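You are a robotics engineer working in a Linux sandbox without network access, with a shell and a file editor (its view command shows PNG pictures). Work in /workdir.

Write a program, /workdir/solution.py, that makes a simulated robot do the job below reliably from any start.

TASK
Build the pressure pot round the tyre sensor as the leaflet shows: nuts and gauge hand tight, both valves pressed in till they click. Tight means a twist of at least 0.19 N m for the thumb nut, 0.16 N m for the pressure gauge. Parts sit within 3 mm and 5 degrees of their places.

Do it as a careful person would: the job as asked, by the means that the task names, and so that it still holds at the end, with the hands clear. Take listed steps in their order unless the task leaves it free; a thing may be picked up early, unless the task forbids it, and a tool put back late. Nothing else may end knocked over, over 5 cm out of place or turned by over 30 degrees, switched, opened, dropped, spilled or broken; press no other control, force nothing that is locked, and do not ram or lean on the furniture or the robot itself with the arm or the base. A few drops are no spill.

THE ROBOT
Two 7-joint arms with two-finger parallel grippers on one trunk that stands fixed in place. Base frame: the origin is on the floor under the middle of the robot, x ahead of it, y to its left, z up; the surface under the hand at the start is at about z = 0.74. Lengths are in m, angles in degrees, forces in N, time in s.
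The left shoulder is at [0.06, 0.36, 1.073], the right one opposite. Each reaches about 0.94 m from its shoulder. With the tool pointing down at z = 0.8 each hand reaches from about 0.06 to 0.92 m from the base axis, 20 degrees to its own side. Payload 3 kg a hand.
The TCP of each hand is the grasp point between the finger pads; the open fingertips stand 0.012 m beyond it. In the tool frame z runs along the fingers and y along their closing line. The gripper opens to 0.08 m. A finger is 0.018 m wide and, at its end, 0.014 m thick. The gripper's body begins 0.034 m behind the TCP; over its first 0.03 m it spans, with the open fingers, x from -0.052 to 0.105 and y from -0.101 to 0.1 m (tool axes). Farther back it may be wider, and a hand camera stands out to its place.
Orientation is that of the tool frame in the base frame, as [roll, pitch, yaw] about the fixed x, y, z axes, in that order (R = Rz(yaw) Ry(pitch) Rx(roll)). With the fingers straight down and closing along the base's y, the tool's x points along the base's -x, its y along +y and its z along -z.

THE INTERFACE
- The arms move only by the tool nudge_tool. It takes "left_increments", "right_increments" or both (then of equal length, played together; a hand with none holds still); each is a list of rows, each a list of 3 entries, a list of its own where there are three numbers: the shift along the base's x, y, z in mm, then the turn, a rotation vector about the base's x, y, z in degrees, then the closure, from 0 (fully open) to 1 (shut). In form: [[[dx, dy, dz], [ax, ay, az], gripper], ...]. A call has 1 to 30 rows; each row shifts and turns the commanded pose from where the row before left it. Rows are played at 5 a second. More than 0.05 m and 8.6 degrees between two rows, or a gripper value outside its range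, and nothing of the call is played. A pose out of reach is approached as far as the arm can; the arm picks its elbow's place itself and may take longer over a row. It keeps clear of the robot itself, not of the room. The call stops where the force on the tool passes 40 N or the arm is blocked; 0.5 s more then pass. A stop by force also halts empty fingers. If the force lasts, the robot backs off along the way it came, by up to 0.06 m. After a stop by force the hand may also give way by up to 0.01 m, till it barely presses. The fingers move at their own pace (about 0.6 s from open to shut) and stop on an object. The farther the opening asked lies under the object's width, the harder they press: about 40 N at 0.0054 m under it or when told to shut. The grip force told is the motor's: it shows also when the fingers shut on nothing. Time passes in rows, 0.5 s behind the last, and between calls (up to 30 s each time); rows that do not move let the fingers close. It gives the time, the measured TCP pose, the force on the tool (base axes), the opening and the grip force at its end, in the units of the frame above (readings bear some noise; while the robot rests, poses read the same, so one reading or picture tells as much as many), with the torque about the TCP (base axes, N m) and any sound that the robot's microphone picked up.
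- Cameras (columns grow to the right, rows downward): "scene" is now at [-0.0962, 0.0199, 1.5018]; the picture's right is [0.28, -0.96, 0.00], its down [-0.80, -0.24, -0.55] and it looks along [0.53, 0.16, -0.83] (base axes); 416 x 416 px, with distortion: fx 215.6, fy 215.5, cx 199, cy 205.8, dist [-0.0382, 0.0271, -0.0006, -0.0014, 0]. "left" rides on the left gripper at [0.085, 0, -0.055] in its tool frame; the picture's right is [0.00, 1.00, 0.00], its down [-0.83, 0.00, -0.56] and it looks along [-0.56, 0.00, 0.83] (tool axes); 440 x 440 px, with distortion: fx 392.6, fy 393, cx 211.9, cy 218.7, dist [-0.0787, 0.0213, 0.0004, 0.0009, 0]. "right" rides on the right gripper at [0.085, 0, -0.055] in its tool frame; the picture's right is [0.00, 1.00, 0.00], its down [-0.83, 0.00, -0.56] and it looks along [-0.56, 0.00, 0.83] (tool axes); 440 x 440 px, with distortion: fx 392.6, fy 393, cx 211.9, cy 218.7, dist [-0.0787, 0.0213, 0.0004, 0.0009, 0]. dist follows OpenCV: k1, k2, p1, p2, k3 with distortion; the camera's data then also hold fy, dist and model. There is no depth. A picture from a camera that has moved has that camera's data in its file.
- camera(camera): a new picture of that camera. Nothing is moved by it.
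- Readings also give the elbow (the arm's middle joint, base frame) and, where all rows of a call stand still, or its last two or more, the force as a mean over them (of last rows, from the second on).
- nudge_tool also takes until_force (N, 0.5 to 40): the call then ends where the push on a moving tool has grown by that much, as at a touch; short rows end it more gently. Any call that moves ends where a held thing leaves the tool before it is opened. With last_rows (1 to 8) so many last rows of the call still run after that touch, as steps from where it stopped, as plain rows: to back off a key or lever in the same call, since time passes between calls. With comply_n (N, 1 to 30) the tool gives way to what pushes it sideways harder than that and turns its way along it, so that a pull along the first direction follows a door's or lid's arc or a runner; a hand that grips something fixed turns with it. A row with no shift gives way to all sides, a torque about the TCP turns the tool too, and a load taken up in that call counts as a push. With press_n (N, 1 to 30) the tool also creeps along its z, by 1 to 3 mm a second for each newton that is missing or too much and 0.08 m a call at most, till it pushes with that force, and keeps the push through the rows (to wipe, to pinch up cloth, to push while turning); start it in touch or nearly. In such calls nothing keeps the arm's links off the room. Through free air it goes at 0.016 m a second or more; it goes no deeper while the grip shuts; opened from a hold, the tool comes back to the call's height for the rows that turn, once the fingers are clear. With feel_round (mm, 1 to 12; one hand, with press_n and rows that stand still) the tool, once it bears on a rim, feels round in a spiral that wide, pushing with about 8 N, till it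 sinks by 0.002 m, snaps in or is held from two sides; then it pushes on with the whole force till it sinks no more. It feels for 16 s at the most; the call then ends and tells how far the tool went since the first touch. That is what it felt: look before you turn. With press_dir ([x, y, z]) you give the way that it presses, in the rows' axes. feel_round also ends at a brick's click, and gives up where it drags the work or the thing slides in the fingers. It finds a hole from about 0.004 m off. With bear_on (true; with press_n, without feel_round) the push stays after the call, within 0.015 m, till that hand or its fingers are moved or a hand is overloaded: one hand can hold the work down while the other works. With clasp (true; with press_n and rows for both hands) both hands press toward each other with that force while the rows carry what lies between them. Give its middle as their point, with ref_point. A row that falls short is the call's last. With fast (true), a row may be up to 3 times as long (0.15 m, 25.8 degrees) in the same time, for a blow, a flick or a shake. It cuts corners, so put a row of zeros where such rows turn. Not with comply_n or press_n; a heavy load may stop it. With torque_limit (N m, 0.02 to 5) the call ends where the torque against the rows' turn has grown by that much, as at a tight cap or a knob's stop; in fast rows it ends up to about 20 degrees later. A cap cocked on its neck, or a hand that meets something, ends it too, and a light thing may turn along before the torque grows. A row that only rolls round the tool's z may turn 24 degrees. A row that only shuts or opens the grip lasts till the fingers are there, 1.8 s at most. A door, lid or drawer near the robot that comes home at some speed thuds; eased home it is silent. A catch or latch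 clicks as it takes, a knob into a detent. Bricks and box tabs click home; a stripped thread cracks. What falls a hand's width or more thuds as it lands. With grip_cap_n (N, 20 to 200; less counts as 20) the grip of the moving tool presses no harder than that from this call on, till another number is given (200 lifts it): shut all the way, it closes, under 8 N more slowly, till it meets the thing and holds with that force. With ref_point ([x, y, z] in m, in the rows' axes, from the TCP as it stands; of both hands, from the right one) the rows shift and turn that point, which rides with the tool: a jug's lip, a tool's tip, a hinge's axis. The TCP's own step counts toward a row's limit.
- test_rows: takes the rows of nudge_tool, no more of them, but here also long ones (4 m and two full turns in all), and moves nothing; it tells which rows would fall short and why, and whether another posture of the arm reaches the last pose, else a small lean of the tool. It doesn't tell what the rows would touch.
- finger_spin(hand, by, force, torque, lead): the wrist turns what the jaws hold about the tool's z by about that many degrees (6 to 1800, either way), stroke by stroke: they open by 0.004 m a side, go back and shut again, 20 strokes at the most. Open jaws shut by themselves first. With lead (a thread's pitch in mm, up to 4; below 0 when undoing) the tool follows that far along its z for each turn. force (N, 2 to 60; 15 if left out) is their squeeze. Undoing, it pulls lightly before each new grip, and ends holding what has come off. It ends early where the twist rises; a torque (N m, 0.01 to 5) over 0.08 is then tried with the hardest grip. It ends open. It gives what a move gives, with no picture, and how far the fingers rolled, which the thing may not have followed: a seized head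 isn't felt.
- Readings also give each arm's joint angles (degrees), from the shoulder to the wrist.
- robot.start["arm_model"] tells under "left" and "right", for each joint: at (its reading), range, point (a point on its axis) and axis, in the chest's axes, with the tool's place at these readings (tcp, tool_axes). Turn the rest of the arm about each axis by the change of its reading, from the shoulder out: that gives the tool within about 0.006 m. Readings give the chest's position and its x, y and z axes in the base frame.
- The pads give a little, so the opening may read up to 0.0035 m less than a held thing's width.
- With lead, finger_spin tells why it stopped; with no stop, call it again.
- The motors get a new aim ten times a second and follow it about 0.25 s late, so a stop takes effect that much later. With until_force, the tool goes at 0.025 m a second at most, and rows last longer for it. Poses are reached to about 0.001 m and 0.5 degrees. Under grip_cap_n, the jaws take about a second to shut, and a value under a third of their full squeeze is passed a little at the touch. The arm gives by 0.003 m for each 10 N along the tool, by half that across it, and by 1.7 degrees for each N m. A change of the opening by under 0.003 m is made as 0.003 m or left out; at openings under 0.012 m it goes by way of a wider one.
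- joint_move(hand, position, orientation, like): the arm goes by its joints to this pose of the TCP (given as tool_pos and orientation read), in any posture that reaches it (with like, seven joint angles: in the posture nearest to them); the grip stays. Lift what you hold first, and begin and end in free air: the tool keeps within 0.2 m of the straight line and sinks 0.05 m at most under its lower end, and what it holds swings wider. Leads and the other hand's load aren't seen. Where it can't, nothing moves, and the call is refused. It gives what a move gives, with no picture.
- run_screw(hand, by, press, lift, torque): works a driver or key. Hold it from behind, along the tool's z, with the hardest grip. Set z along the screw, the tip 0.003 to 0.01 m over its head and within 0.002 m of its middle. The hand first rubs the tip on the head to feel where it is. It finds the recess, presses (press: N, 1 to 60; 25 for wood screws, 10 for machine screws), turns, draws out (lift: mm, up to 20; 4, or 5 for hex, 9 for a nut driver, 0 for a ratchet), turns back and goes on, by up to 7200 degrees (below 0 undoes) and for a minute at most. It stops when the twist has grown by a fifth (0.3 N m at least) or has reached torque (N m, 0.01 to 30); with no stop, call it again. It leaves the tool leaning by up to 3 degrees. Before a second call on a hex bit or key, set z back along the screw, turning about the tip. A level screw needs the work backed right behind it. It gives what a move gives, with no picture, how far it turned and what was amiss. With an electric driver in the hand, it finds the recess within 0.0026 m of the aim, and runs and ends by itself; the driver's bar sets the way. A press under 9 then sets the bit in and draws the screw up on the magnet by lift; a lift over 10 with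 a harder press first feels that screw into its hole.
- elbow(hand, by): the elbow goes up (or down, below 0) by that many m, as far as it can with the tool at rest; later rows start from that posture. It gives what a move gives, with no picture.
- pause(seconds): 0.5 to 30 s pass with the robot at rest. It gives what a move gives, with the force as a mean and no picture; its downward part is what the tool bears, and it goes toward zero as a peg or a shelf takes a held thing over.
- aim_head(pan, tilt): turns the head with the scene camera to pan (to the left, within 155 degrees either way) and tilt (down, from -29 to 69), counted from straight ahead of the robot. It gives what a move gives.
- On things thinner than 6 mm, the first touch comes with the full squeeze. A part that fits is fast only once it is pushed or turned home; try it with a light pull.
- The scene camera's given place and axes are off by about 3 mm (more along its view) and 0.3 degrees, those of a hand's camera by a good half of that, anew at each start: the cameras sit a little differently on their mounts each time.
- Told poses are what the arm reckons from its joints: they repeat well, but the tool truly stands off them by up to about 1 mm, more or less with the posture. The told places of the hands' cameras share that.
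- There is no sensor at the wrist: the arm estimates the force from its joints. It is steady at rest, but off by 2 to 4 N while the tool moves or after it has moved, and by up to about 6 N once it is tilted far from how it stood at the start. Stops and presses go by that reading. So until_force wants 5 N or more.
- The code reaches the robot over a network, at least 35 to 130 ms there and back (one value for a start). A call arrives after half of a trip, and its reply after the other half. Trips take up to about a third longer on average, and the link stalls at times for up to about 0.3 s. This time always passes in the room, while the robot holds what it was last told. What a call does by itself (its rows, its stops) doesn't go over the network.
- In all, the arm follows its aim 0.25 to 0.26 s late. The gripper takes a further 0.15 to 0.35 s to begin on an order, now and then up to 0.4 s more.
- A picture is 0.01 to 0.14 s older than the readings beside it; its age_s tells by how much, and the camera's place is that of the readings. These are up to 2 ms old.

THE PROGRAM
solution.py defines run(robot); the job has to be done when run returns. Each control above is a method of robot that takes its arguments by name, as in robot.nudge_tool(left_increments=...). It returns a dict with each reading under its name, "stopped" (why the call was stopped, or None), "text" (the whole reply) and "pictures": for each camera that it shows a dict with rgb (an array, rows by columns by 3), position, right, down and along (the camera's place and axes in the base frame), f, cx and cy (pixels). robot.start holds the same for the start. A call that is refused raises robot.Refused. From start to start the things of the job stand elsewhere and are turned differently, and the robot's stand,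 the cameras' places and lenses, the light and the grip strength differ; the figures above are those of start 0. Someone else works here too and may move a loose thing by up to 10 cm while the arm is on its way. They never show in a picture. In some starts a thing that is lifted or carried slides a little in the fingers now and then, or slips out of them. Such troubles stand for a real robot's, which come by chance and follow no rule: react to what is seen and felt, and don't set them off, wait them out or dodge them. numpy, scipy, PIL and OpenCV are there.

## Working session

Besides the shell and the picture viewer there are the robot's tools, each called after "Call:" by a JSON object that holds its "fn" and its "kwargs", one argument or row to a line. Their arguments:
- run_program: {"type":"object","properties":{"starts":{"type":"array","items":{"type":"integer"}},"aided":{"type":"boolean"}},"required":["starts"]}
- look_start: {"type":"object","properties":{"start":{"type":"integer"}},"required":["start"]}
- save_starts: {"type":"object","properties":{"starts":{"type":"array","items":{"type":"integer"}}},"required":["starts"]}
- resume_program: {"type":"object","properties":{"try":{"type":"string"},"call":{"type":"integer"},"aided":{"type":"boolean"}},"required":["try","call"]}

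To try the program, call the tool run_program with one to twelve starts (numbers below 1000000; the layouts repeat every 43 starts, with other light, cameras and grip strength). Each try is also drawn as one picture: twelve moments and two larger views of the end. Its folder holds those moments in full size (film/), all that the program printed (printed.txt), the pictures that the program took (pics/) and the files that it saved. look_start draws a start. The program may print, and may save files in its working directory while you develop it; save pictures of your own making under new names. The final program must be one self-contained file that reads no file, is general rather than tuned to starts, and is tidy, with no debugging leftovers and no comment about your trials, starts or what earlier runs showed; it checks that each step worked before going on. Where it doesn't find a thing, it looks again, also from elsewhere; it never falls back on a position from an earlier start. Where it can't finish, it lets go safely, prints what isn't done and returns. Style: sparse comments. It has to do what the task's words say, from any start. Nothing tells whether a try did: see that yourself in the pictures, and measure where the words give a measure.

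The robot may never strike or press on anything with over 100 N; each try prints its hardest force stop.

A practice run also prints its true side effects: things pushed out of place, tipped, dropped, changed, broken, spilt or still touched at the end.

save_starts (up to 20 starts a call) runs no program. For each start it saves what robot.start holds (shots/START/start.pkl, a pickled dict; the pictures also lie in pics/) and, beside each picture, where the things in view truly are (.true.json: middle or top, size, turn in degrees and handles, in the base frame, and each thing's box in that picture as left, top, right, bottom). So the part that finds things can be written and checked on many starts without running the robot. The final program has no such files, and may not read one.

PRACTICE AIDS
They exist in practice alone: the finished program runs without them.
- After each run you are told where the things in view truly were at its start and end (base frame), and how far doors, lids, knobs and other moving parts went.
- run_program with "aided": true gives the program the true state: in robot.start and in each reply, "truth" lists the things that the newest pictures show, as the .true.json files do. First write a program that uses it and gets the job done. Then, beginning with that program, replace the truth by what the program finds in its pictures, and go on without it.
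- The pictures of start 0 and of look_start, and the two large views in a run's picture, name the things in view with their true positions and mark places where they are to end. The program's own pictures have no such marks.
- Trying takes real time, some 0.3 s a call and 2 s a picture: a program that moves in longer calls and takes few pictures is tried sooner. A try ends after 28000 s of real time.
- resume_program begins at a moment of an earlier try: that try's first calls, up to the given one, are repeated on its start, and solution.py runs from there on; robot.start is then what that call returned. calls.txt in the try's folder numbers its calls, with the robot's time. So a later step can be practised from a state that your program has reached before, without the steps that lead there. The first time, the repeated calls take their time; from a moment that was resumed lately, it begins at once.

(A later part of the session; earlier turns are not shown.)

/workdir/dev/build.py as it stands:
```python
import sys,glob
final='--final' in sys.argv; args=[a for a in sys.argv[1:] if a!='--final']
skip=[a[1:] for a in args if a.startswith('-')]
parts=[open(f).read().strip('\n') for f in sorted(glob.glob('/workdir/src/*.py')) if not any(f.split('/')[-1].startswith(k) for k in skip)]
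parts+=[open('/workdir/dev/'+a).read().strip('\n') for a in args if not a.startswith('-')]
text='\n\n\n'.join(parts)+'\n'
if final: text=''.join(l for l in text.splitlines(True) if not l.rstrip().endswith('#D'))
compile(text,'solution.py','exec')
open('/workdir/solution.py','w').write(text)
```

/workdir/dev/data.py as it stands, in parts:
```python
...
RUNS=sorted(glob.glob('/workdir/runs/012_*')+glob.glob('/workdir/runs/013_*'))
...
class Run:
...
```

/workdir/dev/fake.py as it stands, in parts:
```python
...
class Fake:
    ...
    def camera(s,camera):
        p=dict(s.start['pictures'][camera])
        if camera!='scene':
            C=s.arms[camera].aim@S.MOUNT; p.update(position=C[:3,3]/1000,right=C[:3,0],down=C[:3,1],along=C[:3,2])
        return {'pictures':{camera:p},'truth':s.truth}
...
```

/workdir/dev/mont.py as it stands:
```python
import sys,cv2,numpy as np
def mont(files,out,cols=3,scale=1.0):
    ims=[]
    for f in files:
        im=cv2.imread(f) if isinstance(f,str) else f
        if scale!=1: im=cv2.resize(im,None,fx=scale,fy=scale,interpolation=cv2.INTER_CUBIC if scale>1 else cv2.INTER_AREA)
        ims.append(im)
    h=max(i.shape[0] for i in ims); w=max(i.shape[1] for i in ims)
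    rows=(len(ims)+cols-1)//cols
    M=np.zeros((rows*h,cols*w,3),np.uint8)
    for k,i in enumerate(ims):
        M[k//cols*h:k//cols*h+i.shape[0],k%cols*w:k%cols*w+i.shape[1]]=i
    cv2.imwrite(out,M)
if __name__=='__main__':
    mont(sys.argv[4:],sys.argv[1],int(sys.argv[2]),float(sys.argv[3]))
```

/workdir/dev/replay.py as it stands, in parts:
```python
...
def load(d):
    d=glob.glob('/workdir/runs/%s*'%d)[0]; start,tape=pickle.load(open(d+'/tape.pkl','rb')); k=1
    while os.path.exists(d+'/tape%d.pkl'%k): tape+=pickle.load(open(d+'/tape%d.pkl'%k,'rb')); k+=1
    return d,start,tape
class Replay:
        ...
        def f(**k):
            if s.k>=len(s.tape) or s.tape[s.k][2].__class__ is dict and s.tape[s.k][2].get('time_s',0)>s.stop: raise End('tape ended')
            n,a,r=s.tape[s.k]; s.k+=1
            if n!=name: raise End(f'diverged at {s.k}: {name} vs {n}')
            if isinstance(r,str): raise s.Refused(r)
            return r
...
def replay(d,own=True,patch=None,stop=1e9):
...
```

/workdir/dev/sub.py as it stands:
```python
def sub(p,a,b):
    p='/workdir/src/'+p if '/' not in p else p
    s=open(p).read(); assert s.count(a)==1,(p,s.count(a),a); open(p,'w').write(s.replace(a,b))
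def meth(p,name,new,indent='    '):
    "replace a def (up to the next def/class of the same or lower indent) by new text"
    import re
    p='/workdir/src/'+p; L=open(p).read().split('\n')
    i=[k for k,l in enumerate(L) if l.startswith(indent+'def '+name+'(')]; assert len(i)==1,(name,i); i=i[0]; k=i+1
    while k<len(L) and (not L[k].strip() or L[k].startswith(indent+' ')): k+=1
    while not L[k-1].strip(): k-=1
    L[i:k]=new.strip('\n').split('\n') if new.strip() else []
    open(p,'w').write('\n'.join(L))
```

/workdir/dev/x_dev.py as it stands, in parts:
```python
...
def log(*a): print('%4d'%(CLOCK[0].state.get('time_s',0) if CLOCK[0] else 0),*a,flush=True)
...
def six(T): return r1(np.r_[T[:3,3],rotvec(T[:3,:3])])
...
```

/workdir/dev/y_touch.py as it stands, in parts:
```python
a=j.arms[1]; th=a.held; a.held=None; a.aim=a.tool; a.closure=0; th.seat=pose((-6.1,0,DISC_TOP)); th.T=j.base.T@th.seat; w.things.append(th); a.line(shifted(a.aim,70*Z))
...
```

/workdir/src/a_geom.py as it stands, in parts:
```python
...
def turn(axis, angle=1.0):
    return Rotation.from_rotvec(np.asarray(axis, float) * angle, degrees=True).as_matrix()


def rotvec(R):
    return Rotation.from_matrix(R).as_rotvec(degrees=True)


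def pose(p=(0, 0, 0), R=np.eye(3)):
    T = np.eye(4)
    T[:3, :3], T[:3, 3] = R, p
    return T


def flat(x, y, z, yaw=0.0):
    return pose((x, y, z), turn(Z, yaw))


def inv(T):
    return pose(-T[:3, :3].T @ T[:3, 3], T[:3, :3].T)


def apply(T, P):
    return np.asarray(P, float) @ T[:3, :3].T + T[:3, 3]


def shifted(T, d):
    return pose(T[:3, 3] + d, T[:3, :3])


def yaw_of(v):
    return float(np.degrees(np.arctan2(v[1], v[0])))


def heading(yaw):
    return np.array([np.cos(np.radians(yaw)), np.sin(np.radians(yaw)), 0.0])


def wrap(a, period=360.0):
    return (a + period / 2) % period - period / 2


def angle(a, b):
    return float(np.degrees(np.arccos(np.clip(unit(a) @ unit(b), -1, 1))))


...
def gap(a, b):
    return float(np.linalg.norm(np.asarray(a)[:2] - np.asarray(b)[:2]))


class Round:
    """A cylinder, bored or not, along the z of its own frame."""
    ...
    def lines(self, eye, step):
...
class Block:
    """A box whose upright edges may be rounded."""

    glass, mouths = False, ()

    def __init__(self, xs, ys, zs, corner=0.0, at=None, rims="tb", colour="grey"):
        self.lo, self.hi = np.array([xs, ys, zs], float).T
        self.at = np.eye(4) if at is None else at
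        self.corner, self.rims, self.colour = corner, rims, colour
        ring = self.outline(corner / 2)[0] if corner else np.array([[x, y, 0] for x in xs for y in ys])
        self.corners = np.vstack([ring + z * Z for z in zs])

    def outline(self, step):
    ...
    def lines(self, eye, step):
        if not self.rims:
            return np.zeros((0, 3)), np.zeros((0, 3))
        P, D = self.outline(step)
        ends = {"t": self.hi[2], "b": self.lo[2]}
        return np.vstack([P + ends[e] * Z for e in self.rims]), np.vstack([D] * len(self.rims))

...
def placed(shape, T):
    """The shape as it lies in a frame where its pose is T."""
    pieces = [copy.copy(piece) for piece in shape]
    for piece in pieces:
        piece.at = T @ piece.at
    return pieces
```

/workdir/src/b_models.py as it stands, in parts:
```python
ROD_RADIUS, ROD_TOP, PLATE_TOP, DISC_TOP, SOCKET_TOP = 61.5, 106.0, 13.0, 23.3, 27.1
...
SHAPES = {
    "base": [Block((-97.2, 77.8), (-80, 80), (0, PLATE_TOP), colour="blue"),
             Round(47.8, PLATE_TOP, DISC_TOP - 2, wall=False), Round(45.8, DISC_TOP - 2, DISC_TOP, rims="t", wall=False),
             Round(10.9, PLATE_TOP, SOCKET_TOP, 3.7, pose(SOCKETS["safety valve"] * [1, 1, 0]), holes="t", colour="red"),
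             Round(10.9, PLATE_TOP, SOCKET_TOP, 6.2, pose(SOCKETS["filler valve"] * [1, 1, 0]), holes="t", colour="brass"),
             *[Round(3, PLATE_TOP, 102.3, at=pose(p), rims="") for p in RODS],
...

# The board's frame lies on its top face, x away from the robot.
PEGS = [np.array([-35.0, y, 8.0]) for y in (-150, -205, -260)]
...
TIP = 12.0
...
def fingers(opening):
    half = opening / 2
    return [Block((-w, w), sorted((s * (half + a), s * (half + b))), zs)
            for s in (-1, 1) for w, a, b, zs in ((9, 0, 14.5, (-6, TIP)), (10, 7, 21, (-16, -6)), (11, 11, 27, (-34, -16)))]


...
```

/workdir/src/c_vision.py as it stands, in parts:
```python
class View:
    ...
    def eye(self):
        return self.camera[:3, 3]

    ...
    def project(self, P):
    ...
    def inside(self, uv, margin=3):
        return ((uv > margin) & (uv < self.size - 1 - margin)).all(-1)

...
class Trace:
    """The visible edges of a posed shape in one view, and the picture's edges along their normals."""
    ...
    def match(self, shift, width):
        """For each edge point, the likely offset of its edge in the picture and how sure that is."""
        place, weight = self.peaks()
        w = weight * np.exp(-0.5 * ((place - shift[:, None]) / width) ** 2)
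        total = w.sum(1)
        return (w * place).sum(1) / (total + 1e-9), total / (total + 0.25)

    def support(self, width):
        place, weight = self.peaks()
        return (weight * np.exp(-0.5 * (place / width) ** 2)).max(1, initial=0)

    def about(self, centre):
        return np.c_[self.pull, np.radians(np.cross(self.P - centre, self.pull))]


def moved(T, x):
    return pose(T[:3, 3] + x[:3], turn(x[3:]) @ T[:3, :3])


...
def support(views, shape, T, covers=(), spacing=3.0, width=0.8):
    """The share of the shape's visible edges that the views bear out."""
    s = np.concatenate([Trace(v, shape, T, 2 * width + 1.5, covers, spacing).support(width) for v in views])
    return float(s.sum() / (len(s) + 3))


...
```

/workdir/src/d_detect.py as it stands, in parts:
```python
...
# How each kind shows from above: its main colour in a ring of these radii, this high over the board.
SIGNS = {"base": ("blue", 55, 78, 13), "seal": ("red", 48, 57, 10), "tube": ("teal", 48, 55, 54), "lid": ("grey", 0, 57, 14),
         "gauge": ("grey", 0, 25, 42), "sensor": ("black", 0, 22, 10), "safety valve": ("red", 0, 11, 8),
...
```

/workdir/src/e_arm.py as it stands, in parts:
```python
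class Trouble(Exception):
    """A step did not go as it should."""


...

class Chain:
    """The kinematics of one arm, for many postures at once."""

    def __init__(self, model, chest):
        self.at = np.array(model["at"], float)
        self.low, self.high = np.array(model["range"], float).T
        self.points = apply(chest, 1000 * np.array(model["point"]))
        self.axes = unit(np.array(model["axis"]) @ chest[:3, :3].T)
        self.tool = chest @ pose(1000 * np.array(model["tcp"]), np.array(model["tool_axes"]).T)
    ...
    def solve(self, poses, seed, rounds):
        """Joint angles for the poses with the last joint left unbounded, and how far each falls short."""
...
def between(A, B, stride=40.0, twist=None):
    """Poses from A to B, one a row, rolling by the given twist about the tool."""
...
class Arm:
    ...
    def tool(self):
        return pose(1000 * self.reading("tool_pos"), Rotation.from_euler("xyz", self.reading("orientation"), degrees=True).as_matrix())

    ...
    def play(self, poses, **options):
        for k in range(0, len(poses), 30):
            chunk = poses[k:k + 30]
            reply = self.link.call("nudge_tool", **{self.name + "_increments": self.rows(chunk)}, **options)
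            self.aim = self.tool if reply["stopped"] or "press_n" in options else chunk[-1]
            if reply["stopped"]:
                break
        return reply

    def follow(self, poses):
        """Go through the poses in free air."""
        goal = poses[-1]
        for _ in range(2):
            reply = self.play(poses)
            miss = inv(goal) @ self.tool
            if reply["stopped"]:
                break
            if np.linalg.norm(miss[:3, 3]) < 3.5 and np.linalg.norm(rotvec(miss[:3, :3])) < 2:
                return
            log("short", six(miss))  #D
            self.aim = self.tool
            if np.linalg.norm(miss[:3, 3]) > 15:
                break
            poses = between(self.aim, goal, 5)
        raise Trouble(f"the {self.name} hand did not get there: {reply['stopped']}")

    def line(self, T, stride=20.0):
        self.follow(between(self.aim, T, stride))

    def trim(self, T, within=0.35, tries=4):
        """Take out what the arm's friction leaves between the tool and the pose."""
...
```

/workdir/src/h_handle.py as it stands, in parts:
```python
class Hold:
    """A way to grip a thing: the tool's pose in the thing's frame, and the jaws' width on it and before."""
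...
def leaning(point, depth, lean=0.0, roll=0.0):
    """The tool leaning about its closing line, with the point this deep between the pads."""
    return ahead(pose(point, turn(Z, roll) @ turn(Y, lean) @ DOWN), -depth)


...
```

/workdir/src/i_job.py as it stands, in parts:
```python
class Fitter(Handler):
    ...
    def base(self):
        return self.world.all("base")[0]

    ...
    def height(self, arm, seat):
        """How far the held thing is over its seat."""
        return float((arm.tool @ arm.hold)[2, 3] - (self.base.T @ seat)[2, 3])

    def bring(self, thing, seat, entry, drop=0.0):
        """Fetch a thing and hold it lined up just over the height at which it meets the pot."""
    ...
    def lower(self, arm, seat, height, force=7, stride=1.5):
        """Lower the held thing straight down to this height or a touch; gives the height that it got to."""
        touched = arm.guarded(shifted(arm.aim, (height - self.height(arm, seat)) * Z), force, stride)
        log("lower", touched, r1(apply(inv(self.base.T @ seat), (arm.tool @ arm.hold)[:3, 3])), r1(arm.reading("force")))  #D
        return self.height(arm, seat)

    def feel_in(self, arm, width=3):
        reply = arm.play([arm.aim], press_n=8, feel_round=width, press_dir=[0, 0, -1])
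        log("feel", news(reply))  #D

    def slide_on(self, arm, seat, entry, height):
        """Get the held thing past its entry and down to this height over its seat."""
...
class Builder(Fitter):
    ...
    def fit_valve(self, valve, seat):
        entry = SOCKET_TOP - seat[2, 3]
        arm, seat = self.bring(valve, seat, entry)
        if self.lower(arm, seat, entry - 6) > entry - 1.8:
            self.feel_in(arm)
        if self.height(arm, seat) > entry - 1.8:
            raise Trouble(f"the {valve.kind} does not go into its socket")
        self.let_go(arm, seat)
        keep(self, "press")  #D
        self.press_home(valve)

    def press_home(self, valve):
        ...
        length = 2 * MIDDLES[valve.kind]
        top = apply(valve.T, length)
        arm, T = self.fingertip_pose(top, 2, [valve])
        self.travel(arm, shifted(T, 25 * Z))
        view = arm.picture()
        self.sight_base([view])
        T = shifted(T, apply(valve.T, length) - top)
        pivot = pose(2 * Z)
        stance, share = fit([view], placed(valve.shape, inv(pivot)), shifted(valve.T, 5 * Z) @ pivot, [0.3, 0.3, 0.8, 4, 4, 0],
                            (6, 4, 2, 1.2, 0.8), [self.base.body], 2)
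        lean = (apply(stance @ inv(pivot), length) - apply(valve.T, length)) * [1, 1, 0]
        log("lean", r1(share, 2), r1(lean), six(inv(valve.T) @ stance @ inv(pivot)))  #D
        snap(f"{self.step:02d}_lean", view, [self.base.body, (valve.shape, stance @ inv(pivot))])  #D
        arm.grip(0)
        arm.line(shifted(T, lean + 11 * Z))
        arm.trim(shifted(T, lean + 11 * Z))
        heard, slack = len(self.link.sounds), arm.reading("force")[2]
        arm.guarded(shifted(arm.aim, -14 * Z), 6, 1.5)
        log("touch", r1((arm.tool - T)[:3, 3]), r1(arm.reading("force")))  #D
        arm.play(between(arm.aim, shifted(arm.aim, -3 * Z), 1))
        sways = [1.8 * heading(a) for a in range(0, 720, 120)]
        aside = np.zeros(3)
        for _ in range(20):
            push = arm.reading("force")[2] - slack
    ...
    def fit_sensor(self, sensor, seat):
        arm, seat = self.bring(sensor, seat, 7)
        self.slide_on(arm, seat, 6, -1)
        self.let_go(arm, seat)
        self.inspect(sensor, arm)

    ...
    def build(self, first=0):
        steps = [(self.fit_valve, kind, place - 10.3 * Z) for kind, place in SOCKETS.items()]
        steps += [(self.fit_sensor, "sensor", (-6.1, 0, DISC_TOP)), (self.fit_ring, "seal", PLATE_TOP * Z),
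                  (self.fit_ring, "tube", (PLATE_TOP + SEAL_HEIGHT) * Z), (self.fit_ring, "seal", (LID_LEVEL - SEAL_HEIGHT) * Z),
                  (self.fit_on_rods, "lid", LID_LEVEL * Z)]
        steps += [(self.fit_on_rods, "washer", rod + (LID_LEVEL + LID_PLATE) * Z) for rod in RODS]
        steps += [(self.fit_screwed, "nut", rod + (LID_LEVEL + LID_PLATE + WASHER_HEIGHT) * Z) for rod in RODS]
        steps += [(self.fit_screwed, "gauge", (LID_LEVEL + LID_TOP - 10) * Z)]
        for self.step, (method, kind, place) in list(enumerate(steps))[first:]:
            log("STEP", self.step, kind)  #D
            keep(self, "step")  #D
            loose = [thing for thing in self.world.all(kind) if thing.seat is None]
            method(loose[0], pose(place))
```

Call:
{"fn": "resume_program", "kwargs": {
  "try": "022_start1",
  "call": 140
}}

```text
start 1: the program ran to its end; ended at 301 s after 35 calls; force stops 0; side effects: none; picture: runs/024_start1/film.png
truly, at the start (base frame, m): pot base middle [0.637, 0.066, 0.804], turned -91.0 degrees; sealed tyre sensor middle [0.563, 0.219, 0.764], turned 65.0 degrees; rubber seal middle [0.735, 0.395, 0.761], turned -91.0 degrees; pot tube middle [0.718, 0.233, 0.778], turned 6.0 degrees; rubber seal middle [0.585, 0.397, 0.761], turned -91.0 degrees; pot lid middle [0.733, -0.125, 0.773], turned -91.0 degrees; thick washer middle [0.61, -0.084, 0.76], turned -91.0 degrees; thick washer middle [0.61, -0.139, 0.76], turned -91.0 degrees; thick washer middle [0.609, -0.194, 0.76], turned -91.0 degrees; thumb nut middle [0.498, -0.248, 0.758], turned 89.0 degrees; thumb nut middle [0.517, -0.007, 0.758], turned 40.0 degrees; thumb nut middle [0.652, -0.307, 0.758], turned 127.0 degrees; pressure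 gauge middle [0.739, -0.265, 0.776], turned -91.0 degrees; filler valve middle [0.497, -0.315, 0.76], turned 36.0 degrees; safety valve middle [0.57, -0.209, 0.76], turned 27.0 degrees; beige parts board middle [0.647, 0.066, 0.753], turned -91.0 degrees
truly, at the end (base frame, m): pot base middle [0.638, 0.066, 0.804], turned -91.0 degrees; sealed tyre sensor middle [0.66, 0.066, 0.79], turned -91.0 degrees; rubber seal middle [0.735, 0.395, 0.761], turned -91.0 degrees; pot tube middle [0.718, 0.233, 0.778], turned 6.0 degrees; rubber seal middle [0.585, 0.397, 0.761], turned -91.0 degrees; pot lid middle [0.733, -0.125, 0.773], turned -91.0 degrees; thick washer middle [0.61, -0.139, 0.76], turned -91.0 degrees; thick washer middle [0.609, -0.194, 0.76], turned -91.0 degrees; thumb nut middle [0.498, -0.248, 0.758], turned 89.0 degrees; thumb nut middle [0.517, -0.007, 0.758], turned 40.0 degrees; thumb nut middle [0.652, -0.307, 0.758], turned 127.0 degrees; pressure gauge middle [0.739, -0.265, 0.776], turned -91.0 degrees; filler valve middle [0.57, 0.122, 0.793], turned 163.0 degrees; safety valve middle [0.569, 0.012, 0.788], turned -103.0 degrees; beige parts board middle [0.647, 0.066, 0.753], turned -91.0 degrees; pressure pot leaflet middle [0.983, 0.063, 0.873], turned -86.0 degrees
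 240 base [646.5, 66.0, 753.1, 0.1, -0.4, -1.0]
 252 board 751.2 3.1 751.3 10.2
 261 plate 767.1 4.2 767.0 9.6
 271 disc 777.2 5.9 777.1 9.7
 284 sensor 790.5 3.2 790.4 7.4
 300 base 0.73 [-0.0, 0.4, -0.8, -0.0, 0.2, 0.1]
 300 inspect 0.78 [0.9, 0.1, 1.6, 0.4, -0.4, -0.1]
```

```bash
cd /workdir/dev; cat > views.py <<'EOF'
from replay import *
def views_of(run,stop=1e9):
    "all hand views of a run, with that run's job"
    V=[]
    def patch(g):
        p=g['Arm'].picture
        def pic(s):
            v=p(s); v.held=s.held and (s.held.kind,s.hold); v.time=s.link.state['time_s']; V.append(v); return v
        g['Arm'].picture=pic; g['log']=g['snap']=g['keep']=lambda *a:0; J.clear(); f=g['Mover'].__init__
        def init(s,r): f(s,r); J.append(s)
        g['Mover'].__init__=init
    J=[]; g,L=replay(run,patch=patch,stop=stop); return V,J[0],g
EOF
cat > a4.py <<'EOF'
from views import *
V,j,g=views_of('020'); globals().update({k:v for k,v in g.items() if not k.startswith('__')})
B=j.base.T; out=[]
for v in V:
    for c in ((-97,80),(-97,-80),(78,80),(78,-80)):
        P=apply(B,[*c,8]); d=v.eye-P; e=apply(inv(B),v.eye)
        u=v.project(P)
        if v.inside(u,45) and (e[0]-c[0])*c[0]>0 or v.inside(u,45) and (e[1]-c[1])*c[1]>0:
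            x,y=u.astype(int); out.append((d[2]/np.linalg.norm(d)+np.linalg.norm(d)/400,cv2.resize(np.clip(v.rgb[y-44:y+44,x-44:x+44,::-1]*1.6,0,255).astype(np.uint8),None,fx=4,fy=4,interpolation=cv2.INTER_CUBIC)))
out.sort(key=lambda o:o[0]); print(len(out)); cv2.imwrite('/workdir/v/a.png',np.hstack([o[1] for o in out[:4]]))
EOF
python3 a4.py
```

```text
ended: Unreachable('there is no way to grip the sensor') at call 69
2
```

```bash
cd /workdir/dev; cat data.py; cat dims.py | head -60; cat t6.py
```

```text
import glob,json,sys,pickle,os,numpy as np,cv2
sys.path.insert(0,'/workdir/dev')
def source(skip=()):
    g={}
    for f in sorted(glob.glob('/workdir/src/*.py')):
        if not any(os.path.basename(f).startswith(k) for k in skip): exec(compile(open(f).read(),f,'exec'),g)
    return g
G=source(); globals().update({k:v for k,v in G.items() if not k.startswith('__')})
from lay import things
from mont import mont
RUNS=sorted(glob.glob('/workdir/runs/012_*')+glob.glob('/workdir/runs/013_*'))
KINDS={'pot base':'base','sealed tyre sensor':'sensor','rubber seal':'seal','pot tube':'tube','pot lid':'lid','thumb nut':'nut','pressure gauge':'gauge','filler valve':'filler valve','safety valve':'safety valve','thick washer':'washer'}
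def pic(f):
    d=json.load(open(f[:-4]+'.json')); d['rgb']=cv2.imread(f)[...,::-1].copy(); return d
from types import SimpleNamespace as NS
class Run:
    def __init__(s,r):
        s.dir=r; s.start=int(r.split('start')[-1]); s.truth=json.load(open(r+'/truth.json'))
        for t in things(s.start%43):
            if not any(u['name']==t['name'] and np.linalg.norm(np.array(u['centre'])-t['centre'])<.005 for u in s.truth): s.truth.append(t)
        F=sorted(glob.glob(r+'/pics/*.png')); log=json.load(open(r+'/log.json'))
        s.scene0=View(pic(F[2])); s.scene=View(pic(F[3])); F=F[4:]; assert len(F)==len(log)
        cache=r+'/mounts.pkl'
        if os.path.exists(cache): s.mounts=pickle.load(open(cache,'rb'))
        else:
            s.mounts={}
            for h in('left','right'):
                M=[find_mount(View(pic(f),NS(opening=l[6],mount=MOUNT))) for f,l in zip(F,log) if l[1]==h and l[0]=='survey']
                s.mounts[h]=max(M,key=lambda m:m[1])[0]; s.mounts[h+'all']=M
            pickle.dump(s.mounts,open(cache,'wb'))
        s.views=[]; s.arms={h:NS(opening=79.9,mount=s.mounts[h],tint=None) for h in('left','right')}
        for f,l in zip(F,log):
            v=View(pic(f),s.arms[l[1]]); v.tag=l[0]; v.hand=l[1]; v.file=f; s.views.append(v)
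        b=[t for t in s.truth if 'board' in t['name']][0]; s.board=flat(b['centre'][0]*1000,b['centre'][1]*1000,BOARD_Z,b['yaw']+90)
    def of(s,kind): return [t for t in s.truth if KINDS.get(t['name'])==kind]
def bgr(v,gain=1): return np.clip(v.rgb[...,::-1]*gain,0,255).astype(np.uint8)
def overlay(v,shape,T,half=None,size=300,covers=()):
    c=v.project(apply(T,shell(shape,8))); lo,hi=c.min(0),c.max(0); mid=(lo+hi)/2; half=half or max(hi-lo)*.65
    k=size/(2*half); A=np.array([[k,0,size/2-k*mid[0]],[0,k,size/2-k*mid[1]]])
    im=cv2.warpAffine(v.rgb[...,::-1],A,(size,size),flags=cv2.INTER_CUBIC); im=np.clip(im*110/max(np.median(im),20),0,255).astype(np.uint8).copy()
    for u in Trace(v,shape,T,3,covers,2.5).uv: cv2.circle(im,tuple(np.round((A@np.r_[u,1])*8).astype(int)),6,(0,255,0),-1,cv2.LINE_AA,3)
    return im
import sys,json,glob
for f in ('a_geom','c_vision'): exec(open(f'/workdir/src/{f}.py').read())
def fingers(w):
    return [Block((-9.5,9.5),sorted((s*w/2,s*(w/2+15))),(-6,12.5)) for s in (-1,1)]+[Block((-11,11),sorted((s*(w/2+8),s*(w/2+28))),(-34,-5)) for s in (-1,1)]
MOUNT=pose((85,0,-55),np.array([[0,1,0],[-0.8266,0,-0.5628],[-0.5628,0,0.8266]]).T)
def load(f,opening=80):
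    j=json.load(open(f[:-4]+'.json')); j['rgb']=cv2.imread(f)[...,::-1]
    v=View(j); v.tool=v.told@inv(MOUNT); v.covers=[(fingers(opening),v.tool)]; v.name=f; v.hand='left' if 'left' in f else 'right'
    return v
def draw(v,shape,T,scale=3,covers=(),gain=1.6,pad=12):
    t=Trace(v,shape,T,3,covers); s=t.support()
    im=np.clip(255*(v.rgb[...,::-1]/255)**(1/gain),0,255).astype(np.uint8)
    lo=np.maximum(t.uv.min(0)-pad,0).astype(int); hi=np.minimum(t.uv.max(0)+pad,v.size).astype(int)
    if scale>20: scale=scale/max(hi-lo)
    im=cv2.resize(im[lo[1]:hi[1],lo[0]:hi[0]],None,fx=scale,fy=scale,interpolation=cv2.INTER_CUBIC)
    for p,k in zip(t.uv,s):
        q=((p-lo+0.5)*scale-0.5)*16
        cv2.circle(im,(int(q[0]),int(q[1])),14,(0,255,0) if k>0.4 else (255,0,255),-1,cv2.LINE_AA,4)
    return im
def fitdims(views,make,dims,free,T,spread,cal=True,widths=(4,3,2,1.5,1,0.8,0.6,0.6),vs=(0.3,0.05),mount=None):
    dims=dict(dims); n=len(free); nv=len(views)
    mount=np.zeros(6) if mount is None else mount.copy(); vv=np.zeros((nv,6)); d0=np.array([dims[k] for k in free],float); off=np.zeros(6)
    for width in widths:
        for v,e in zip(views,vv): v.camera=v.told@moved(np.eye(4),mount+e)
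        shape=make(**dims); N=12+n+6*nv; Js=[];tr=[]
        for i,v in enumerate(views):
            t=Trace(v,shape,T,2.5*width+2); J=np.zeros((len(t.P),N)); J[:,:6]=t.about(T[:3,3])
            c=-t.about(v.eye); Rc=v.camera[:3,:3]; c=np.c_[c[:,:3]@Rc,c[:,3:]@Rc]
            J[:,6:12]=c; J[:,12+n+6*i:18+n+6*i]=c
            step=3*np.linalg.norm(T[:3,3]-v.eye)/v.focal[0]
            def pts(sh): return [apply(T@p.at,p.lines(apply(inv(T@p.at),v.eye),step)[0]) for p in sh]
            P0=pts(shape); A=np.vstack(P0)
            from scipy.spatial import cKDTree
            idx=cKDTree(A).query(t.P)[1]
            for k,name in enumerate(free):
                P1=pts(make(**{**dims,name:dims[name]+1e-5}))
                dP=np.vstack([(b-a)/1e-5 if a.shape==b.shape else a*0 for a,b in zip(P0,P1)])[idx]
                J[:,12+k]=(dP*t.pull).sum(1)
            Js.append(J); tr.append(t)
        sp=np.r_[spread,([2]*3+[0.2]*3) if cal else [1e-4]*6,[2]*n,([vs[0]]*3+[vs[1]]*3)*nv]+1e-5
        pr=np.diag(1/sp**2); cur=np.r_[off,mount if cal else np.zeros(6),np.array([dims[k] for k in free])-d0,vv.ravel()]; x=np.zeros(N)
        for _ in range(5):
            H=pr.copy(); g=-pr@cur
            for t,J in zip(tr,Js):
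                tg,su=t.match(J@x,width); Jw=J.T*su/(2*width)**2; H+=Jw@J; g+=Jw@tg
            x=np.linalg.solve(H,g)
        T=moved(T,x[:6]); off+=x[:6]; mount+=x[6:12]; vv+=x[12+n:].reshape(-1,6)
        for k,name in enumerate(free): dims[name]+=x[12+k]
    for v,e in zip(views,vv): v.camera=v.told@moved(np.eye(4),mount+e)
    print({k:round(float(dims[k]),2) for k in free}); print('pose',T[:3,3].round(2),rotvec(T[:3,:3]).round(2),'mount',mount.round(2),'sup',round(support(views,make(**dims),T),3),'viewerr',abs(vv).max(0).round(2))
    return dims,T,mount
from t2 import *
def survey(R):
    f=R.dir+'/world.pkl'; w,S,_=prepare(R)
    if not os.path.exists(f):
        for kind,n in ORDER: w.things+=[Thing(kind,T) for s,T in search(kind,S,w,count=n)]
        pickle.dump([(t.kind,t.T) for t in w.things],open(f,'wb'))
    w.things=[Thing(*a) for a in pickle.load(open(f,'rb'))]; return w,S
def closeups(R,th):
    return [v for v in R.views if v.tag==th.kind and np.linalg.norm(v.project(th.centre)-v.centre)<70]
if __name__=='__main__':
  for r in RUNS[int(sys.argv[1])::2]:
    R=Run(r); w,S=survey(R); b=inv(w.board)@w.brink; out=[]
    for th in w.things:
        V=closeups(R,th)
        if not V: continue
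        t0=time.time(); T,ov,sh=locate(th.kind,V[:2],th.centre,w,[th],10+.2*RADII[th.kind]); th.T=T
        tr=min(R.of(th.kind),key=lambda t:gap(np.array(t['centre'])*1000,th.centre))
        out.append((R.start,th.kind,T,ov,sh,tr,[v.file for v in V],time.time()-t0))
    pickle.dump(out,open(R.dir+'/located.pkl','wb'))
    print(R.start,'brink',b[0,3].round(),round(yaw_of(b[:3,0]),1),flush=True)
```

```bash
cd /workdir/dev; cat > a4.py <<'EOF'
from data import *
out=[]
for r in RUNS[:8]:
  R=Run(r); B=[l[2] for l in pickle.load(open(r+'/located.pkl','rb')) if l[1]=='base'][0]
  for v in R.views:
    for c in ((-97,80),(-97,-80),(78,80),(78,-80)):
        P=apply(B,[*c,8]); d=v.eye-P; e=apply(inv(B),v.eye)
        u=v.project(P)
        if v.inside(u,45) and ((e[0]-c[0])*c[0]>0 and (e[1]-c[1])*c[1]>0):
            x,y=u.astype(int); im=v.rgb[y-44:y+44,x-44:x+44,::-1]; out.append((d[2]/np.linalg.norm(d)+np.linalg.norm(d)/400,cv2.resize(np.clip(im*150/np.median(v.rgb),0,255).astype(np.uint8),None,fx=4,fy=4,interpolation=cv2.INTER_CUBIC)))
out.sort(key=lambda o:o[0]); print(len(out)); cv2.imwrite('/workdir/v/a.png',np.hstack([o[1] for o in out[:4]]))
EOF
python3 a4.py
```

```text
20
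```

View /workdir/v/a.png

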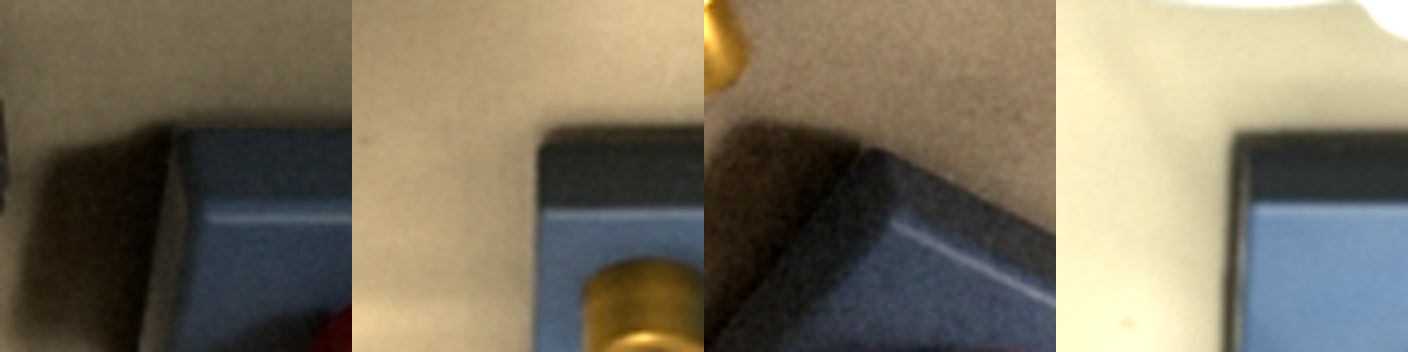

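```bash
cd /workdir/dev; cat > ba.py <<'EOF'
from data import *
from scipy.spatial import cKDTree
def bundle(groups,make,dims,free,zfix=None,widths=(3,2,1.5,1,.8,.6,.6),vs=(.5,.08),spread=(3,3,3,.05,.05,1),sp=2.5):
    "groups: [[views, T, covers]]; every group has its pose, every view a small offset"
    dims=dict(dims); n=len(free); off=[np.zeros(6+6*len(g[0])) for g in groups]; cams=[[v.camera.copy() for v in g[0]] for g in groups]
    for width in widths:
        shape=make(**dims); S=np.zeros((n,n)); b=np.zeros(n); back=[]; sups=[]
        for gi,(views,T,cov) in enumerate(groups):
            m=6+6*len(views); pr=np.diag(1/np.r_[spread,([vs[0]]*3+[vs[1]]*3)*len(views)]**2); H=np.zeros((m+n,m+n)); g=np.zeros(m+n); H[:m,:m]=pr; g[:m]=-pr@off[gi]
            for i,v in enumerate(views):
                t=Trace(v,shape,T,2.5*width+2,cov,sp)
                if len(t.P)<5: continue
                J=np.zeros((len(t.P),m+n)); J[:,:6]=t.about(T[:3,3]); J[:,6+6*i:12+6*i]=-t.about(v.eye); step=sp*np.linalg.norm(T[:3,3]-v.eye)/v.focal[0]
                pts=lambda sh:[apply(T@p.at,p.lines(apply(inv(T@p.at),v.eye),step)[0]) for p in sh]
                P0=pts(shape); idx=cKDTree(np.vstack(P0)).query(t.P)[1]
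                for k,name in enumerate(free):
                    P1=pts(make(**{**dims,name:dims[name]+1e-5})); J[:,m+k]=(np.vstack([(q-p)/1e-5 if p.shape==q.shape else p*0 for p,q in zip(P0,P1)])[idx]*t.pull).sum(1)
                tg,su=t.match(np.zeros(len(J)),width); Jw=J.T*su/(2*width)**2; H+=Jw@J; g+=Jw@tg; sups.append(t.support(.8))
            A=np.linalg.solve(H[:m,:m],np.c_[H[:m,m:],g[:m]]); S+=H[m:,m:]-H[m:,:m]@A[:,:n]; b+=g[m:]-H[m:,:m]@A[:,n]; back.append(A)
        x=np.linalg.solve(S+np.eye(n)*.5,b)*1.3
        for k,name in enumerate(free): dims[name]+=x[k]
        for gi,A in enumerate(back):
            y=A[:,n]-A[:,:n]@x; off[gi]+=y; groups[gi][1]=moved(groups[gi][1],y[:6])
            for i,v in enumerate(groups[gi][0]): v.camera=moved(cams[gi][i],off[gi][6+6*i:12+6*i])
    print({k:round(float(dims[k]),2) for k in free},'sup',np.concatenate(sups).mean().round(3)); print('z',np.round([g[1][2,3] for g in groups],1),'view rms',np.vstack([o[6:].reshape(-1,6) for o in off]).std(0).round(2))
    return dims
def groups_of(kind,runs=RUNS,least=150,far=1e9):
    G=[]
    for r in runs:
        R=Run(r); L=pickle.load(open(r+'/located.pkl','rb'))
        for l in L:
            if l[1]==kind:
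                V=[v for v in R.views if np.linalg.norm(v.eye-l[2][:3,3])<far and len(Trace(v,SHAPES[kind],l[2],3).P)>least]
                if V: G.append([V,l[2],[(SHAPES[m[1]],m[2]) for m in L if m is not l and gap(m[2][:3,3],l[2][:3,3])<150]])
    return G
EOF
cat > a5.py <<'EOF'
from ba import *
def make(x0,x1,hy,zt,zb,dr,dz,dr2,dz2,sx,sy,sr,sz,b1,b2,R,rr,rt,rz,dl):
    rods=[R*heading(a) for a in (0,120,240)]
    return [Block((x0,x1),(-hy,hy),(zb,zt)),Round(dr,dl,dz,wall=False),Round(dr2,dz,dz2,rims='t',wall=False),
      Round(sr,16,sz,b1,pose((sx,-sy,0)),holes='t'),Round(sr,16,sz,b2,pose((sx,sy,0)),holes='t'),
      *[Round(rr,16,rz-1,at=pose(p),rims='') for p in rods],*[Round(rt,rz-1,rz,at=pose(p),rims='t',wall=False) for p in rods]]
D=dict(x0=-97,x1=77.5,hy=79.6,zt=15.3,zb=.7,dr=48,dz=24,dr2=46,dz2=26,sx=-78.5,sy=55.4,sr=10.9,sz=30,b1=3.7,b2=6.2,R=61.5,rr=3,rt=2.2,rz=106,dl=16)
G=groups_of('base',least=250)
for g in G: g[1]=flat(*g[1][:2,3],751,yaw_of(g[1][:3,0]))
print([len(g[0]) for g in G])
D=bundle(G,make,D,[k for k in D if k not in('dz2','dl')],spread=(3,3,.5,.03,.03,1))
EOF
time python3 a5.py
```

```text
[8, 7, 10, 6, 8, 7, 6, 9, 9, 6, 10, 8, 8, 8]
{'x0': -96.47, 'x1': 77.23, 'hy': 79.28, 'zt': 15.62, 'zb': 2.49, 'dr': 46.53, 'dz': 21.79, 'dr2': 45.52, 'sx': -77.91, 'sy': 54.89, 'sr': 10.77, 'sz': 29.71, 'b1': 3.7, 'b2': 6.05, 'R': 60.93, 'rr': 2.93, 'rt': 2.15, 'rz': 105.42} sup 0.781
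z [750.2 750.5 750.6 750.6 751.2 750.9 750.7 750.8 750.4 751.  751.  750.9
 750.8 750.7] view rms [0.35 0.34 0.43 0.07 0.06 0.06]
real	0m49.839s
user	1m27.173s
sys	0m1.093s
```

```bash
cd /workdir/dev; cat > a6.py <<'EOF'
from ba import *
def upright(kind,z,least,far=260,runs=RUNS[:9]):
    G=[g for g in groups_of(kind,runs,least,far) if angle(g[1][:3,2],Z)<5 and abs(g[1][2,3]-z)<3][:14]
    for g in G: g[1]=flat(*g[1][:2,3],z,yaw_of(g[1][:3,0]))
    print(kind,len(G),sum(len(g[0]) for g in G)); return G
S=(3,3,.25,.05,.05,1)
def go(G,make,D,fixed=(),S=S): return bundle(G,make,D,[k for k in D if k not in fixed],spread=S,widths=(2,1.5,1,.8,.6,.6),sp=2)
if sys.argv[1]=='0':
  go(upright('lid',759,200),lambda r,zb,zt,br,bz,bb,R,er,eb:[Round(r,zb,zt,arcs=lambda a:abs(wrap(a,120))>11.5),Round(br,8,bz,bb,holes='t'),*[Round(er,zb,zt,eb,flat(*(R*heading(a)),a),arcs=lambda a:abs(wrap(a))<112) for a in(0,120,240)]],dict(r=57.2,zb=0,zt=8,br=16,bz=28,bb=6.4,R=61,er=12,eb=3.6))
  go(upright('seal',759,200),lambda r,b,zb,zt:[Round(r,zb,zt,b)],dict(r=56.5,b=48.4,zb=0.3,zt=4.5))
  go(upright('tube',751,200),lambda r,b,zb,zt:[Round(r,zb,zt,b,colour='teal')],dict(r=54.5,b=48.4,zb=0,zt=54.7))
  go(upright('washer',759,30),lambda r,b,zb,zt:[Round(r,zb,zt,b)],dict(r=8.8,b=3.8,zb=0,zt=3))
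else:
  go(upright('nut',751,30),lambda r0,z0,r,b,zb,zt:[Round(r0,z0,zb,3.1,rims='b'),Round(r,zb,zt,b)],dict(r0=7.4,z0=0,r=12.6,b=3.1,zb=5,zt=14.7),('r0','z0'))
  go(upright('gauge',756,60),lambda r,z0,z1,r2,z2,r3:[Round(5,0,z0,rims='b'),Round(r,z0,z1),Round(r2,z1,z2,rims='t'),Round(r3,z2,z2+.01,rims='t',wall=False)],dict(r=25,z0=19,z1=35.2,r2=25.3,z2=40.3,r3=22.5))
  go(upright('sensor',751,60),lambda hx,hy,zb,zt,lx,ly0,ly1,lz,sx,sz:[Block((-hx,hx),(-hy,hy),(zb,zt),8),Block((-lx,lx),(ly0,ly1),(lz,lz+.01),rims='t'),*placed(SHAPES['sensor'][2:],pose((sx,0,sz)))],dict(hx=14.6,hy=32.9,zb=0,zt=12.8,lx=8.1,ly0=3.8,ly1=25.9,lz=13,sx=0,sz=0))
  for kind,make,D in (('safety valve',lambda r0,z1,r1,z2,r2,z3:[Round(r0,0,z1,rims='b'),Round(r1,z1,z2,rims='b'),Round(r2,z2,z3)],dict(r0=3.4,z1=11.5,r1=7.85,z2=29.6,r2=9.85,z3=37.7)),
     ('filler valve',lambda r0,z1,r1,z2,r2,z3:[Round(r0,0,z1,rims='b'),Round(r1,z1,z2),Round(6,z2,29.5,rims='',wall=False),Round(r2,29.5,z3,rims='t')],dict(r0=4.8,z1=11.7,r1=8.8,z2=27.6,r2=3.6,z3=47.7))):
    G=groups_of(kind,RUNS,40,260); print(kind,len(G)); go(G,make,D,S=(3,3,3,3,3,3))
EOF
export OMP_NUM_THREADS=1 OPENBLAS_NUM_THREADS=1; (python3 a6.py 0 > /tmp/a0.txt &  python3 a6.py 1 > /tmp/a1.txt; wait); cat /tmp/a0.txt /tmp/a1.txt
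```

```text
lid 9 18
{'r': 56.77, 'zb': 0.36, 'zt': 8.18, 'br': 15.55, 'bz': 28.15, 'bb': 6.28, 'R': 60.6, 'er': 12.05, 'eb': 3.49} sup 0.759
z [758.5 759.  758.9 759.  759.3 759.1 759.  759.  758.8] view rms [0.19 0.25 0.39 0.03 0.04 0.03]
seal 14 14
{'r': 56.84, 'b': 48.15, 'zb': 2.4, 'zt': 2.4} sup 0.829
z [759.  758.8 759.  759.  759.  758.8 759.  759.  759.2 759.  759.1 759.1
 759.  759.1] view rms [0.   0.   0.41 0.03 0.01 0.  ]
tube 9 21
{'r': 54.43, 'b': 48.41, 'zb': -0.64, 'zt': 53.45} sup 0.513
z [750.7 751.  750.9 751.  751.2 751.1 751.2 751.  750.9] view rms [0.15 0.11 0.29 0.06 0.03 0.01]
washer 0 0
nut 14 56
{'r': 12.63, 'b': 3.52, 'zb': 5.04, 'zt': 14.13} sup 0.622
z [750.8 751.  750.9 751.  750.9 750.9 751.1 751.  750.9 750.9 751.1 750.9
 751.  751.3] view rms [0.16 0.18 0.2  0.01 0.02 0.01]
gauge 8 18
{'r': 24.89, 'z0': 18.43, 'z1': 34.68, 'r2': 25.34, 'z2': 39.81, 'r3': 22.38} sup 0.853
z [755.9 755.8 756.2 756.  756.  756.1 756.1 755.9] view rms [0.16 0.34 0.32 0.02 0.01 0.01]
sensor 7 20
{'hx': 14.49, 'hy': 33.03, 'zb': 0.23, 'zt': 13.02, 'lx': 8.14, 'ly0': 3.8, 'ly1': 26.07, 'lz': 13.5, 'sx': 0.03, 'sz': 0.35} sup 0.772
z [750.9 750.9 751.  751.1 751.1 750.9 751.1] view rms [0.14 0.15 0.33 0.03 0.02 0.02]
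safety valve 12
{'r0': 3.43, 'z1': 11.44, 'r1': 7.8, 'z2': 29.44, 'r2': 9.73, 'z3': 36.99} sup 0.696
z [746.1 756.8 756.8 756.8 765.1 757.  758.  762.6 757.5 757.1 757.2 756.7] view rms [0.21 0.2  0.3  0.01 0.01 0.01]
filler valve 14
{'r0': 4.79, 'z1': 11.53, 'r1': 8.8, 'z2': 27.64, 'r2': 3.6, 'z3': 47.19} sup 0.71
z [758.7 758.5 758.7 758.6 759.  759.6 760.1 760.1 758.2 759.3 758.9 759.2
 741.5 759.6] view rms [0.19 0.19 0.21 0.01 0.01 0.02]Traceback (most recent call last):
  File "/workdir/dev/a6.py", line 12, in <module>
    go(upright('washer',759,30),lambda r,b,zb,zt:[Round(r,zb,zt,b)],dict(r=8.8,b=3.8,zb=0,zt=3))
    ~~^^^^^^^^^^^^^^^^^^^^^^^^^^^^^^^^^^^^^^^^^^^^^^^^^^^^^^^^^^^^^^^^^^^^^^^^^^^^^^^^^^^^^^^^^^
  File "/workdir/dev/a6.py", line 7, in go
    def go(G,make,D,fixed=(),S=S): return bundle(G,make,D,[k for k in D if k not in fixed],spread=S,widths=(2,1.5,1,.8,.6,.6),sp=2)
                                          ~~~~~~^^^^^^^^^^^^^^^^^^^^^^^^^^^^^^^^^^^^^^^^^^^^^^^^^^^^^^^^^^^^^^^^^^^^^^^^^^^^^^^^^^^
  File "/workdir/dev/ba.py", line 25, in bundle
    print({k:round(float(dims[k]),2) for k in free},'sup',np.concatenate(sups).mean().round(3)); print('z',np.round([g[1][2,3] for g in groups],1),'view rms',np.vstack([o[6:].reshape(-1,6) for o in off]).std(0).round(2))
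                                                          ~~~~~~~~~~~~~~^^^^^^
ValueError: need at least one array to concatenate
```

```bash
cd /workdir/dev; python3 - <<'EOF'
from sub import *
s=open('/workdir/src/b_models.py').read()
i=s.index('# The board\'s frame')
new='''ROD_RADIUS, ROD_TOP, PLATE_TOP, DISC_TOP, SOCKET_TOP = 61.0, 106.0, 16.0, 26.0, 30.0
SEAL_HEIGHT, TUBE_HEIGHT, LID_PLATE, LID_TOP, WASHER_HEIGHT = 4.5, 55.0, 8.0, 28.0, 3.0
LID_LEVEL = PLATE_TOP + 2 * SEAL_HEIGHT + TUBE_HEIGHT
RODS = [ROD_RADIUS * heading(a) for a in (0, 120, 240)]
SOCKETS = {"safety valve": np.array([-78.0, -55.0, SOCKET_TOP]), "filler valve": np.array([-78.0, 55.0, SOCKET_TOP])}
VALVE_STEM = 11.7
STEM = pose((14.5, 0, 8.3), turn(Y, 69.7))

SHAPES = {
    "base": [Block((-96.6, 77.3), (-79.4, 79.4), (2.3, PLATE_TOP - 0.3), colour="blue"), Block((-94, 75), (-77, 77), (0, 2), rims="", colour=None),
             Round(46.7, PLATE_TOP, 22, rims="t", wall=False), Round(45.6, 22, DISC_TOP, rims="t", wall=False),
             Round(10.8, PLATE_TOP, SOCKET_TOP - 0.2, 3.7, pose(SOCKETS["safety valve"] * [1, 1, 0]), holes="t", colour="red"),
             Round(10.8, PLATE_TOP, SOCKET_TOP - 0.2, 6.05, pose(SOCKETS["filler valve"] * [1, 1, 0]), holes="t", colour="brass"),
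             *[Round(2.95, PLATE_TOP, ROD_TOP - 1.3, at=pose(p), rims="") for p in RODS],
             *[Round(2.15, ROD_TOP - 1.3, ROD_TOP - 0.3, at=pose(p), rims="t", wall=False) for p in RODS]],
    "safety valve": [Round(3.4, 0, 11.5, rims="b"), Round(7.8, 11.5, 29.5, rims="b", colour="red"),
                     Round(9.75, 29.5, 37.2, colour="red")],
    "filler valve": [Round(4.8, 0, 11.6, rims="b", colour="brass"), Round(8.8, 11.6, 27.6, colour="brass"),
                     Round(6, 27.6, 29.5, rims="", wall=False, colour="brass"), Round(3.6, 29.5, 47.3, rims="t", colour="brass")],
    "sensor": [Block((-14.5, 14.5), (-33, 33), (0.1, 13.1), 8, colour="black"), Block((-8.1, 8.1), (3.8, 26.1), (13.4, 13.41), rims="t"),
               Round(6.7, 3, 20, at=STEM, rims="t"), Round(4.4, 20, 31, at=STEM, rims="", wall=False),
               Round(3.7, 31, 37.5, at=STEM, colour="brass")],
    "seal": [Round(56.7, 1.5, 3.2, 48.2, colour="red"), Round(53, 0, SEAL_HEIGHT, 52, rims="", holes="", wall=False, colour=None)],
    "tube": [Round(54.45, 0, TUBE_HEIGHT - 1, 48.4, colour="teal")],
    "lid": [Round(57, 0.2, LID_PLATE, arcs=lambda a: abs(wrap(a, 120)) > 11.5), Round(15.7, LID_PLATE, LID_TOP, 6.3, holes="t"),
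            *[Round(12, 0.2, LID_PLATE, 3.5, flat(*p, yaw_of(p)), arcs=lambda a: abs(wrap(a)) < 112) for p in RODS]],
    "washer": [Round(8.8, 0, WASHER_HEIGHT, 3.8)],
    "nut": [Round(7.4, 0, 5, 3.1, rims="b", colour="brass"), Round(12.6, 5, 14.3, 3.4, colour="black")],
    "gauge": [Round(5, 0, 18.5, rims="b", colour="brass"), Round(24.9, 18.5, 34.7, colour="black"), Round(25.3, 34.7, 39.8, rims="t"),
              Round(22.4, 39.8, 39.81, rims="t", wall=False)],
}

'''
open('/workdir/src/b_models.py','w').write(new+s[i:])
sub('a_geom.py','''    glass, mouths = False, ()
''','''    mouths = ()
''')
sub('a_geom.py','self.corner, self.rims, self.colour = corner, rims, colour','self.corner, self.rims, self.colour, self.glass = corner, rims, colour, colour is None')
sub('i_job.py','place - 10.3 * Z','place - VALVE_STEM * Z')
sub('i_job.py','(-6.1, 0, DISC_TOP)','(-6, 0, DISC_TOP)')
sub('i_job.py','''        if self.lower(arm, seat, entry - 6) > entry - 1.8:
            self.feel_in(arm)
        if self.height(arm, seat) > entry - 1.8:''','''        if self.lower(arm, seat, entry - 7) > entry - 3.5:
            self.feel_in(arm)
        if self.height(arm, seat) > entry - 3:''')
sub('i_job.py','shifted(valve.T, 5 * Z) @ pivot','shifted(valve.T, 5.5 * Z) @ pivot')
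sub('i_job.py','arm.line(shifted(T, lean + 11 * Z))','arm.line(shifted(T, lean + 12 * Z))')
sub('i_job.py','arm.trim(shifted(T, lean + 11 * Z))','arm.trim(shifted(T, lean + 12 * Z))')
sub('d_detect.py','"base": ("blue", 55, 78, 13)','"base": ("blue", 55, 78, 16)')
EOF
grep -n "sensor" ../src/h_handle.py | head -3; grep -n "def release" -A 14 ../src/h_handle.py
```

```text
37:    "sensor": [Hold(leaning([x, 0, 6], TIP, lean, roll), 65.8, 13, abs(lean) / 20 + abs(x) / 5)
54:    "sensor": [Hold(leaning([0, y, 5], TIP, roll=roll), 29.2, 10, 1) for y in (-20, 20) for roll in (90, 270)],
57:         for kind, step in (dict.fromkeys(SHAPES, 15) | {"sensor": 360, "lid": 120, "seal": 6, "tube": 6}).items()}
204:    def release(self, arm, opening):
205-        """Let go and draw the hand back along its fingers."""
206-        arm.grip(opening)
207-        if arm.held:
208-            arm.held.T, arm.held.views = arm.tool @ arm.hold, []
209-            self.world.things.append(arm.held)
210-            arm.held = None
211-        arm.line(ahead(arm.aim, -14), 7)
212-        arm.line(ahead(arm.aim, 14 - STANDOFF))
213-        arm.grip(80)
214-
215-    def study_grip(self, arm, view):
216-        """Measure how the thing really lies between the pads."""
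217-        local, kind = view.from_tool(), arm.held.kind
218-        pinch = pose((0, 0, 6))
```

```bash
cd /workdir/dev; python3 - <<'EOF'
from sub import *
sub('h_handle.py','Hold(leaning([x, 0, 6], TIP, lean, roll), 65.8, 13,','Hold(leaning([x, 0, 7], TIP, lean, roll), 66.2, 13,')
sub('i_job.py','''        arm, seat = self.bring(sensor, seat, 7)
        self.slide_on(arm, seat, 6, -1)''','''        arm, seat = self.bring(sensor, seat, 7, 0.5)
        self.slide_on(arm, seat, 6, 0.8)''')
sub('h_handle.py','''        """Let go and draw the hand back along its fingers."""
''','''        """Let go and draw the hand back along its fingers."""
        if arm.tool[2, 3] > arm.aim[2, 3] + 0.8:
            arm.play([pose(arm.tool[:3, 3], arm.aim[:3, :3])])
''')
meth('e_arm.py','follow','''
    def follow(self, poses):
        """Go through the poses in free air."""
        goal = poses[-1]
        for _ in range(3):
            reply = self.play(poses)
            miss = inv(goal) @ self.tool
            if not reply["stopped"] and np.linalg.norm(miss[:3, 3]) < 3.5 and np.linalg.norm(rotvec(miss[:3, :3])) < 2:
                return
            log("short", six(miss), reply["stopped"])  #D
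            self.aim = self.tool
            if np.linalg.norm(miss[:3, 3]) > 15 or reply["stopped"] and LET_GO not in reply["stopped"]:
                break
            poses = between(self.aim, goal, 5)
        raise Trouble(f"the {self.name} hand did not get there: {reply['stopped']}")
''')
sub('e_arm.py','''            if reply["stopped"]:
                break
        return reply
''','''            if self.held and LET_GO in (reply["stopped"] or ""):
                raise Slipped(f"the {self.held.kind} slipped out of the fingers")
            if reply["stopped"]:
                break
        return reply
''')
sub('e_arm.py','''class Trouble(Exception):''','''LET_GO = "left the tool"


class Trouble(Exception):''')
sub('e_arm.py','''class Chain:''','''class Slipped(Trouble):
    """What a hand held has left it."""


class Chain:''')
EOF
cd ..; python3 dev/build.py x_dev.py x_full.py x_end.py
```

```text
(no output)
```

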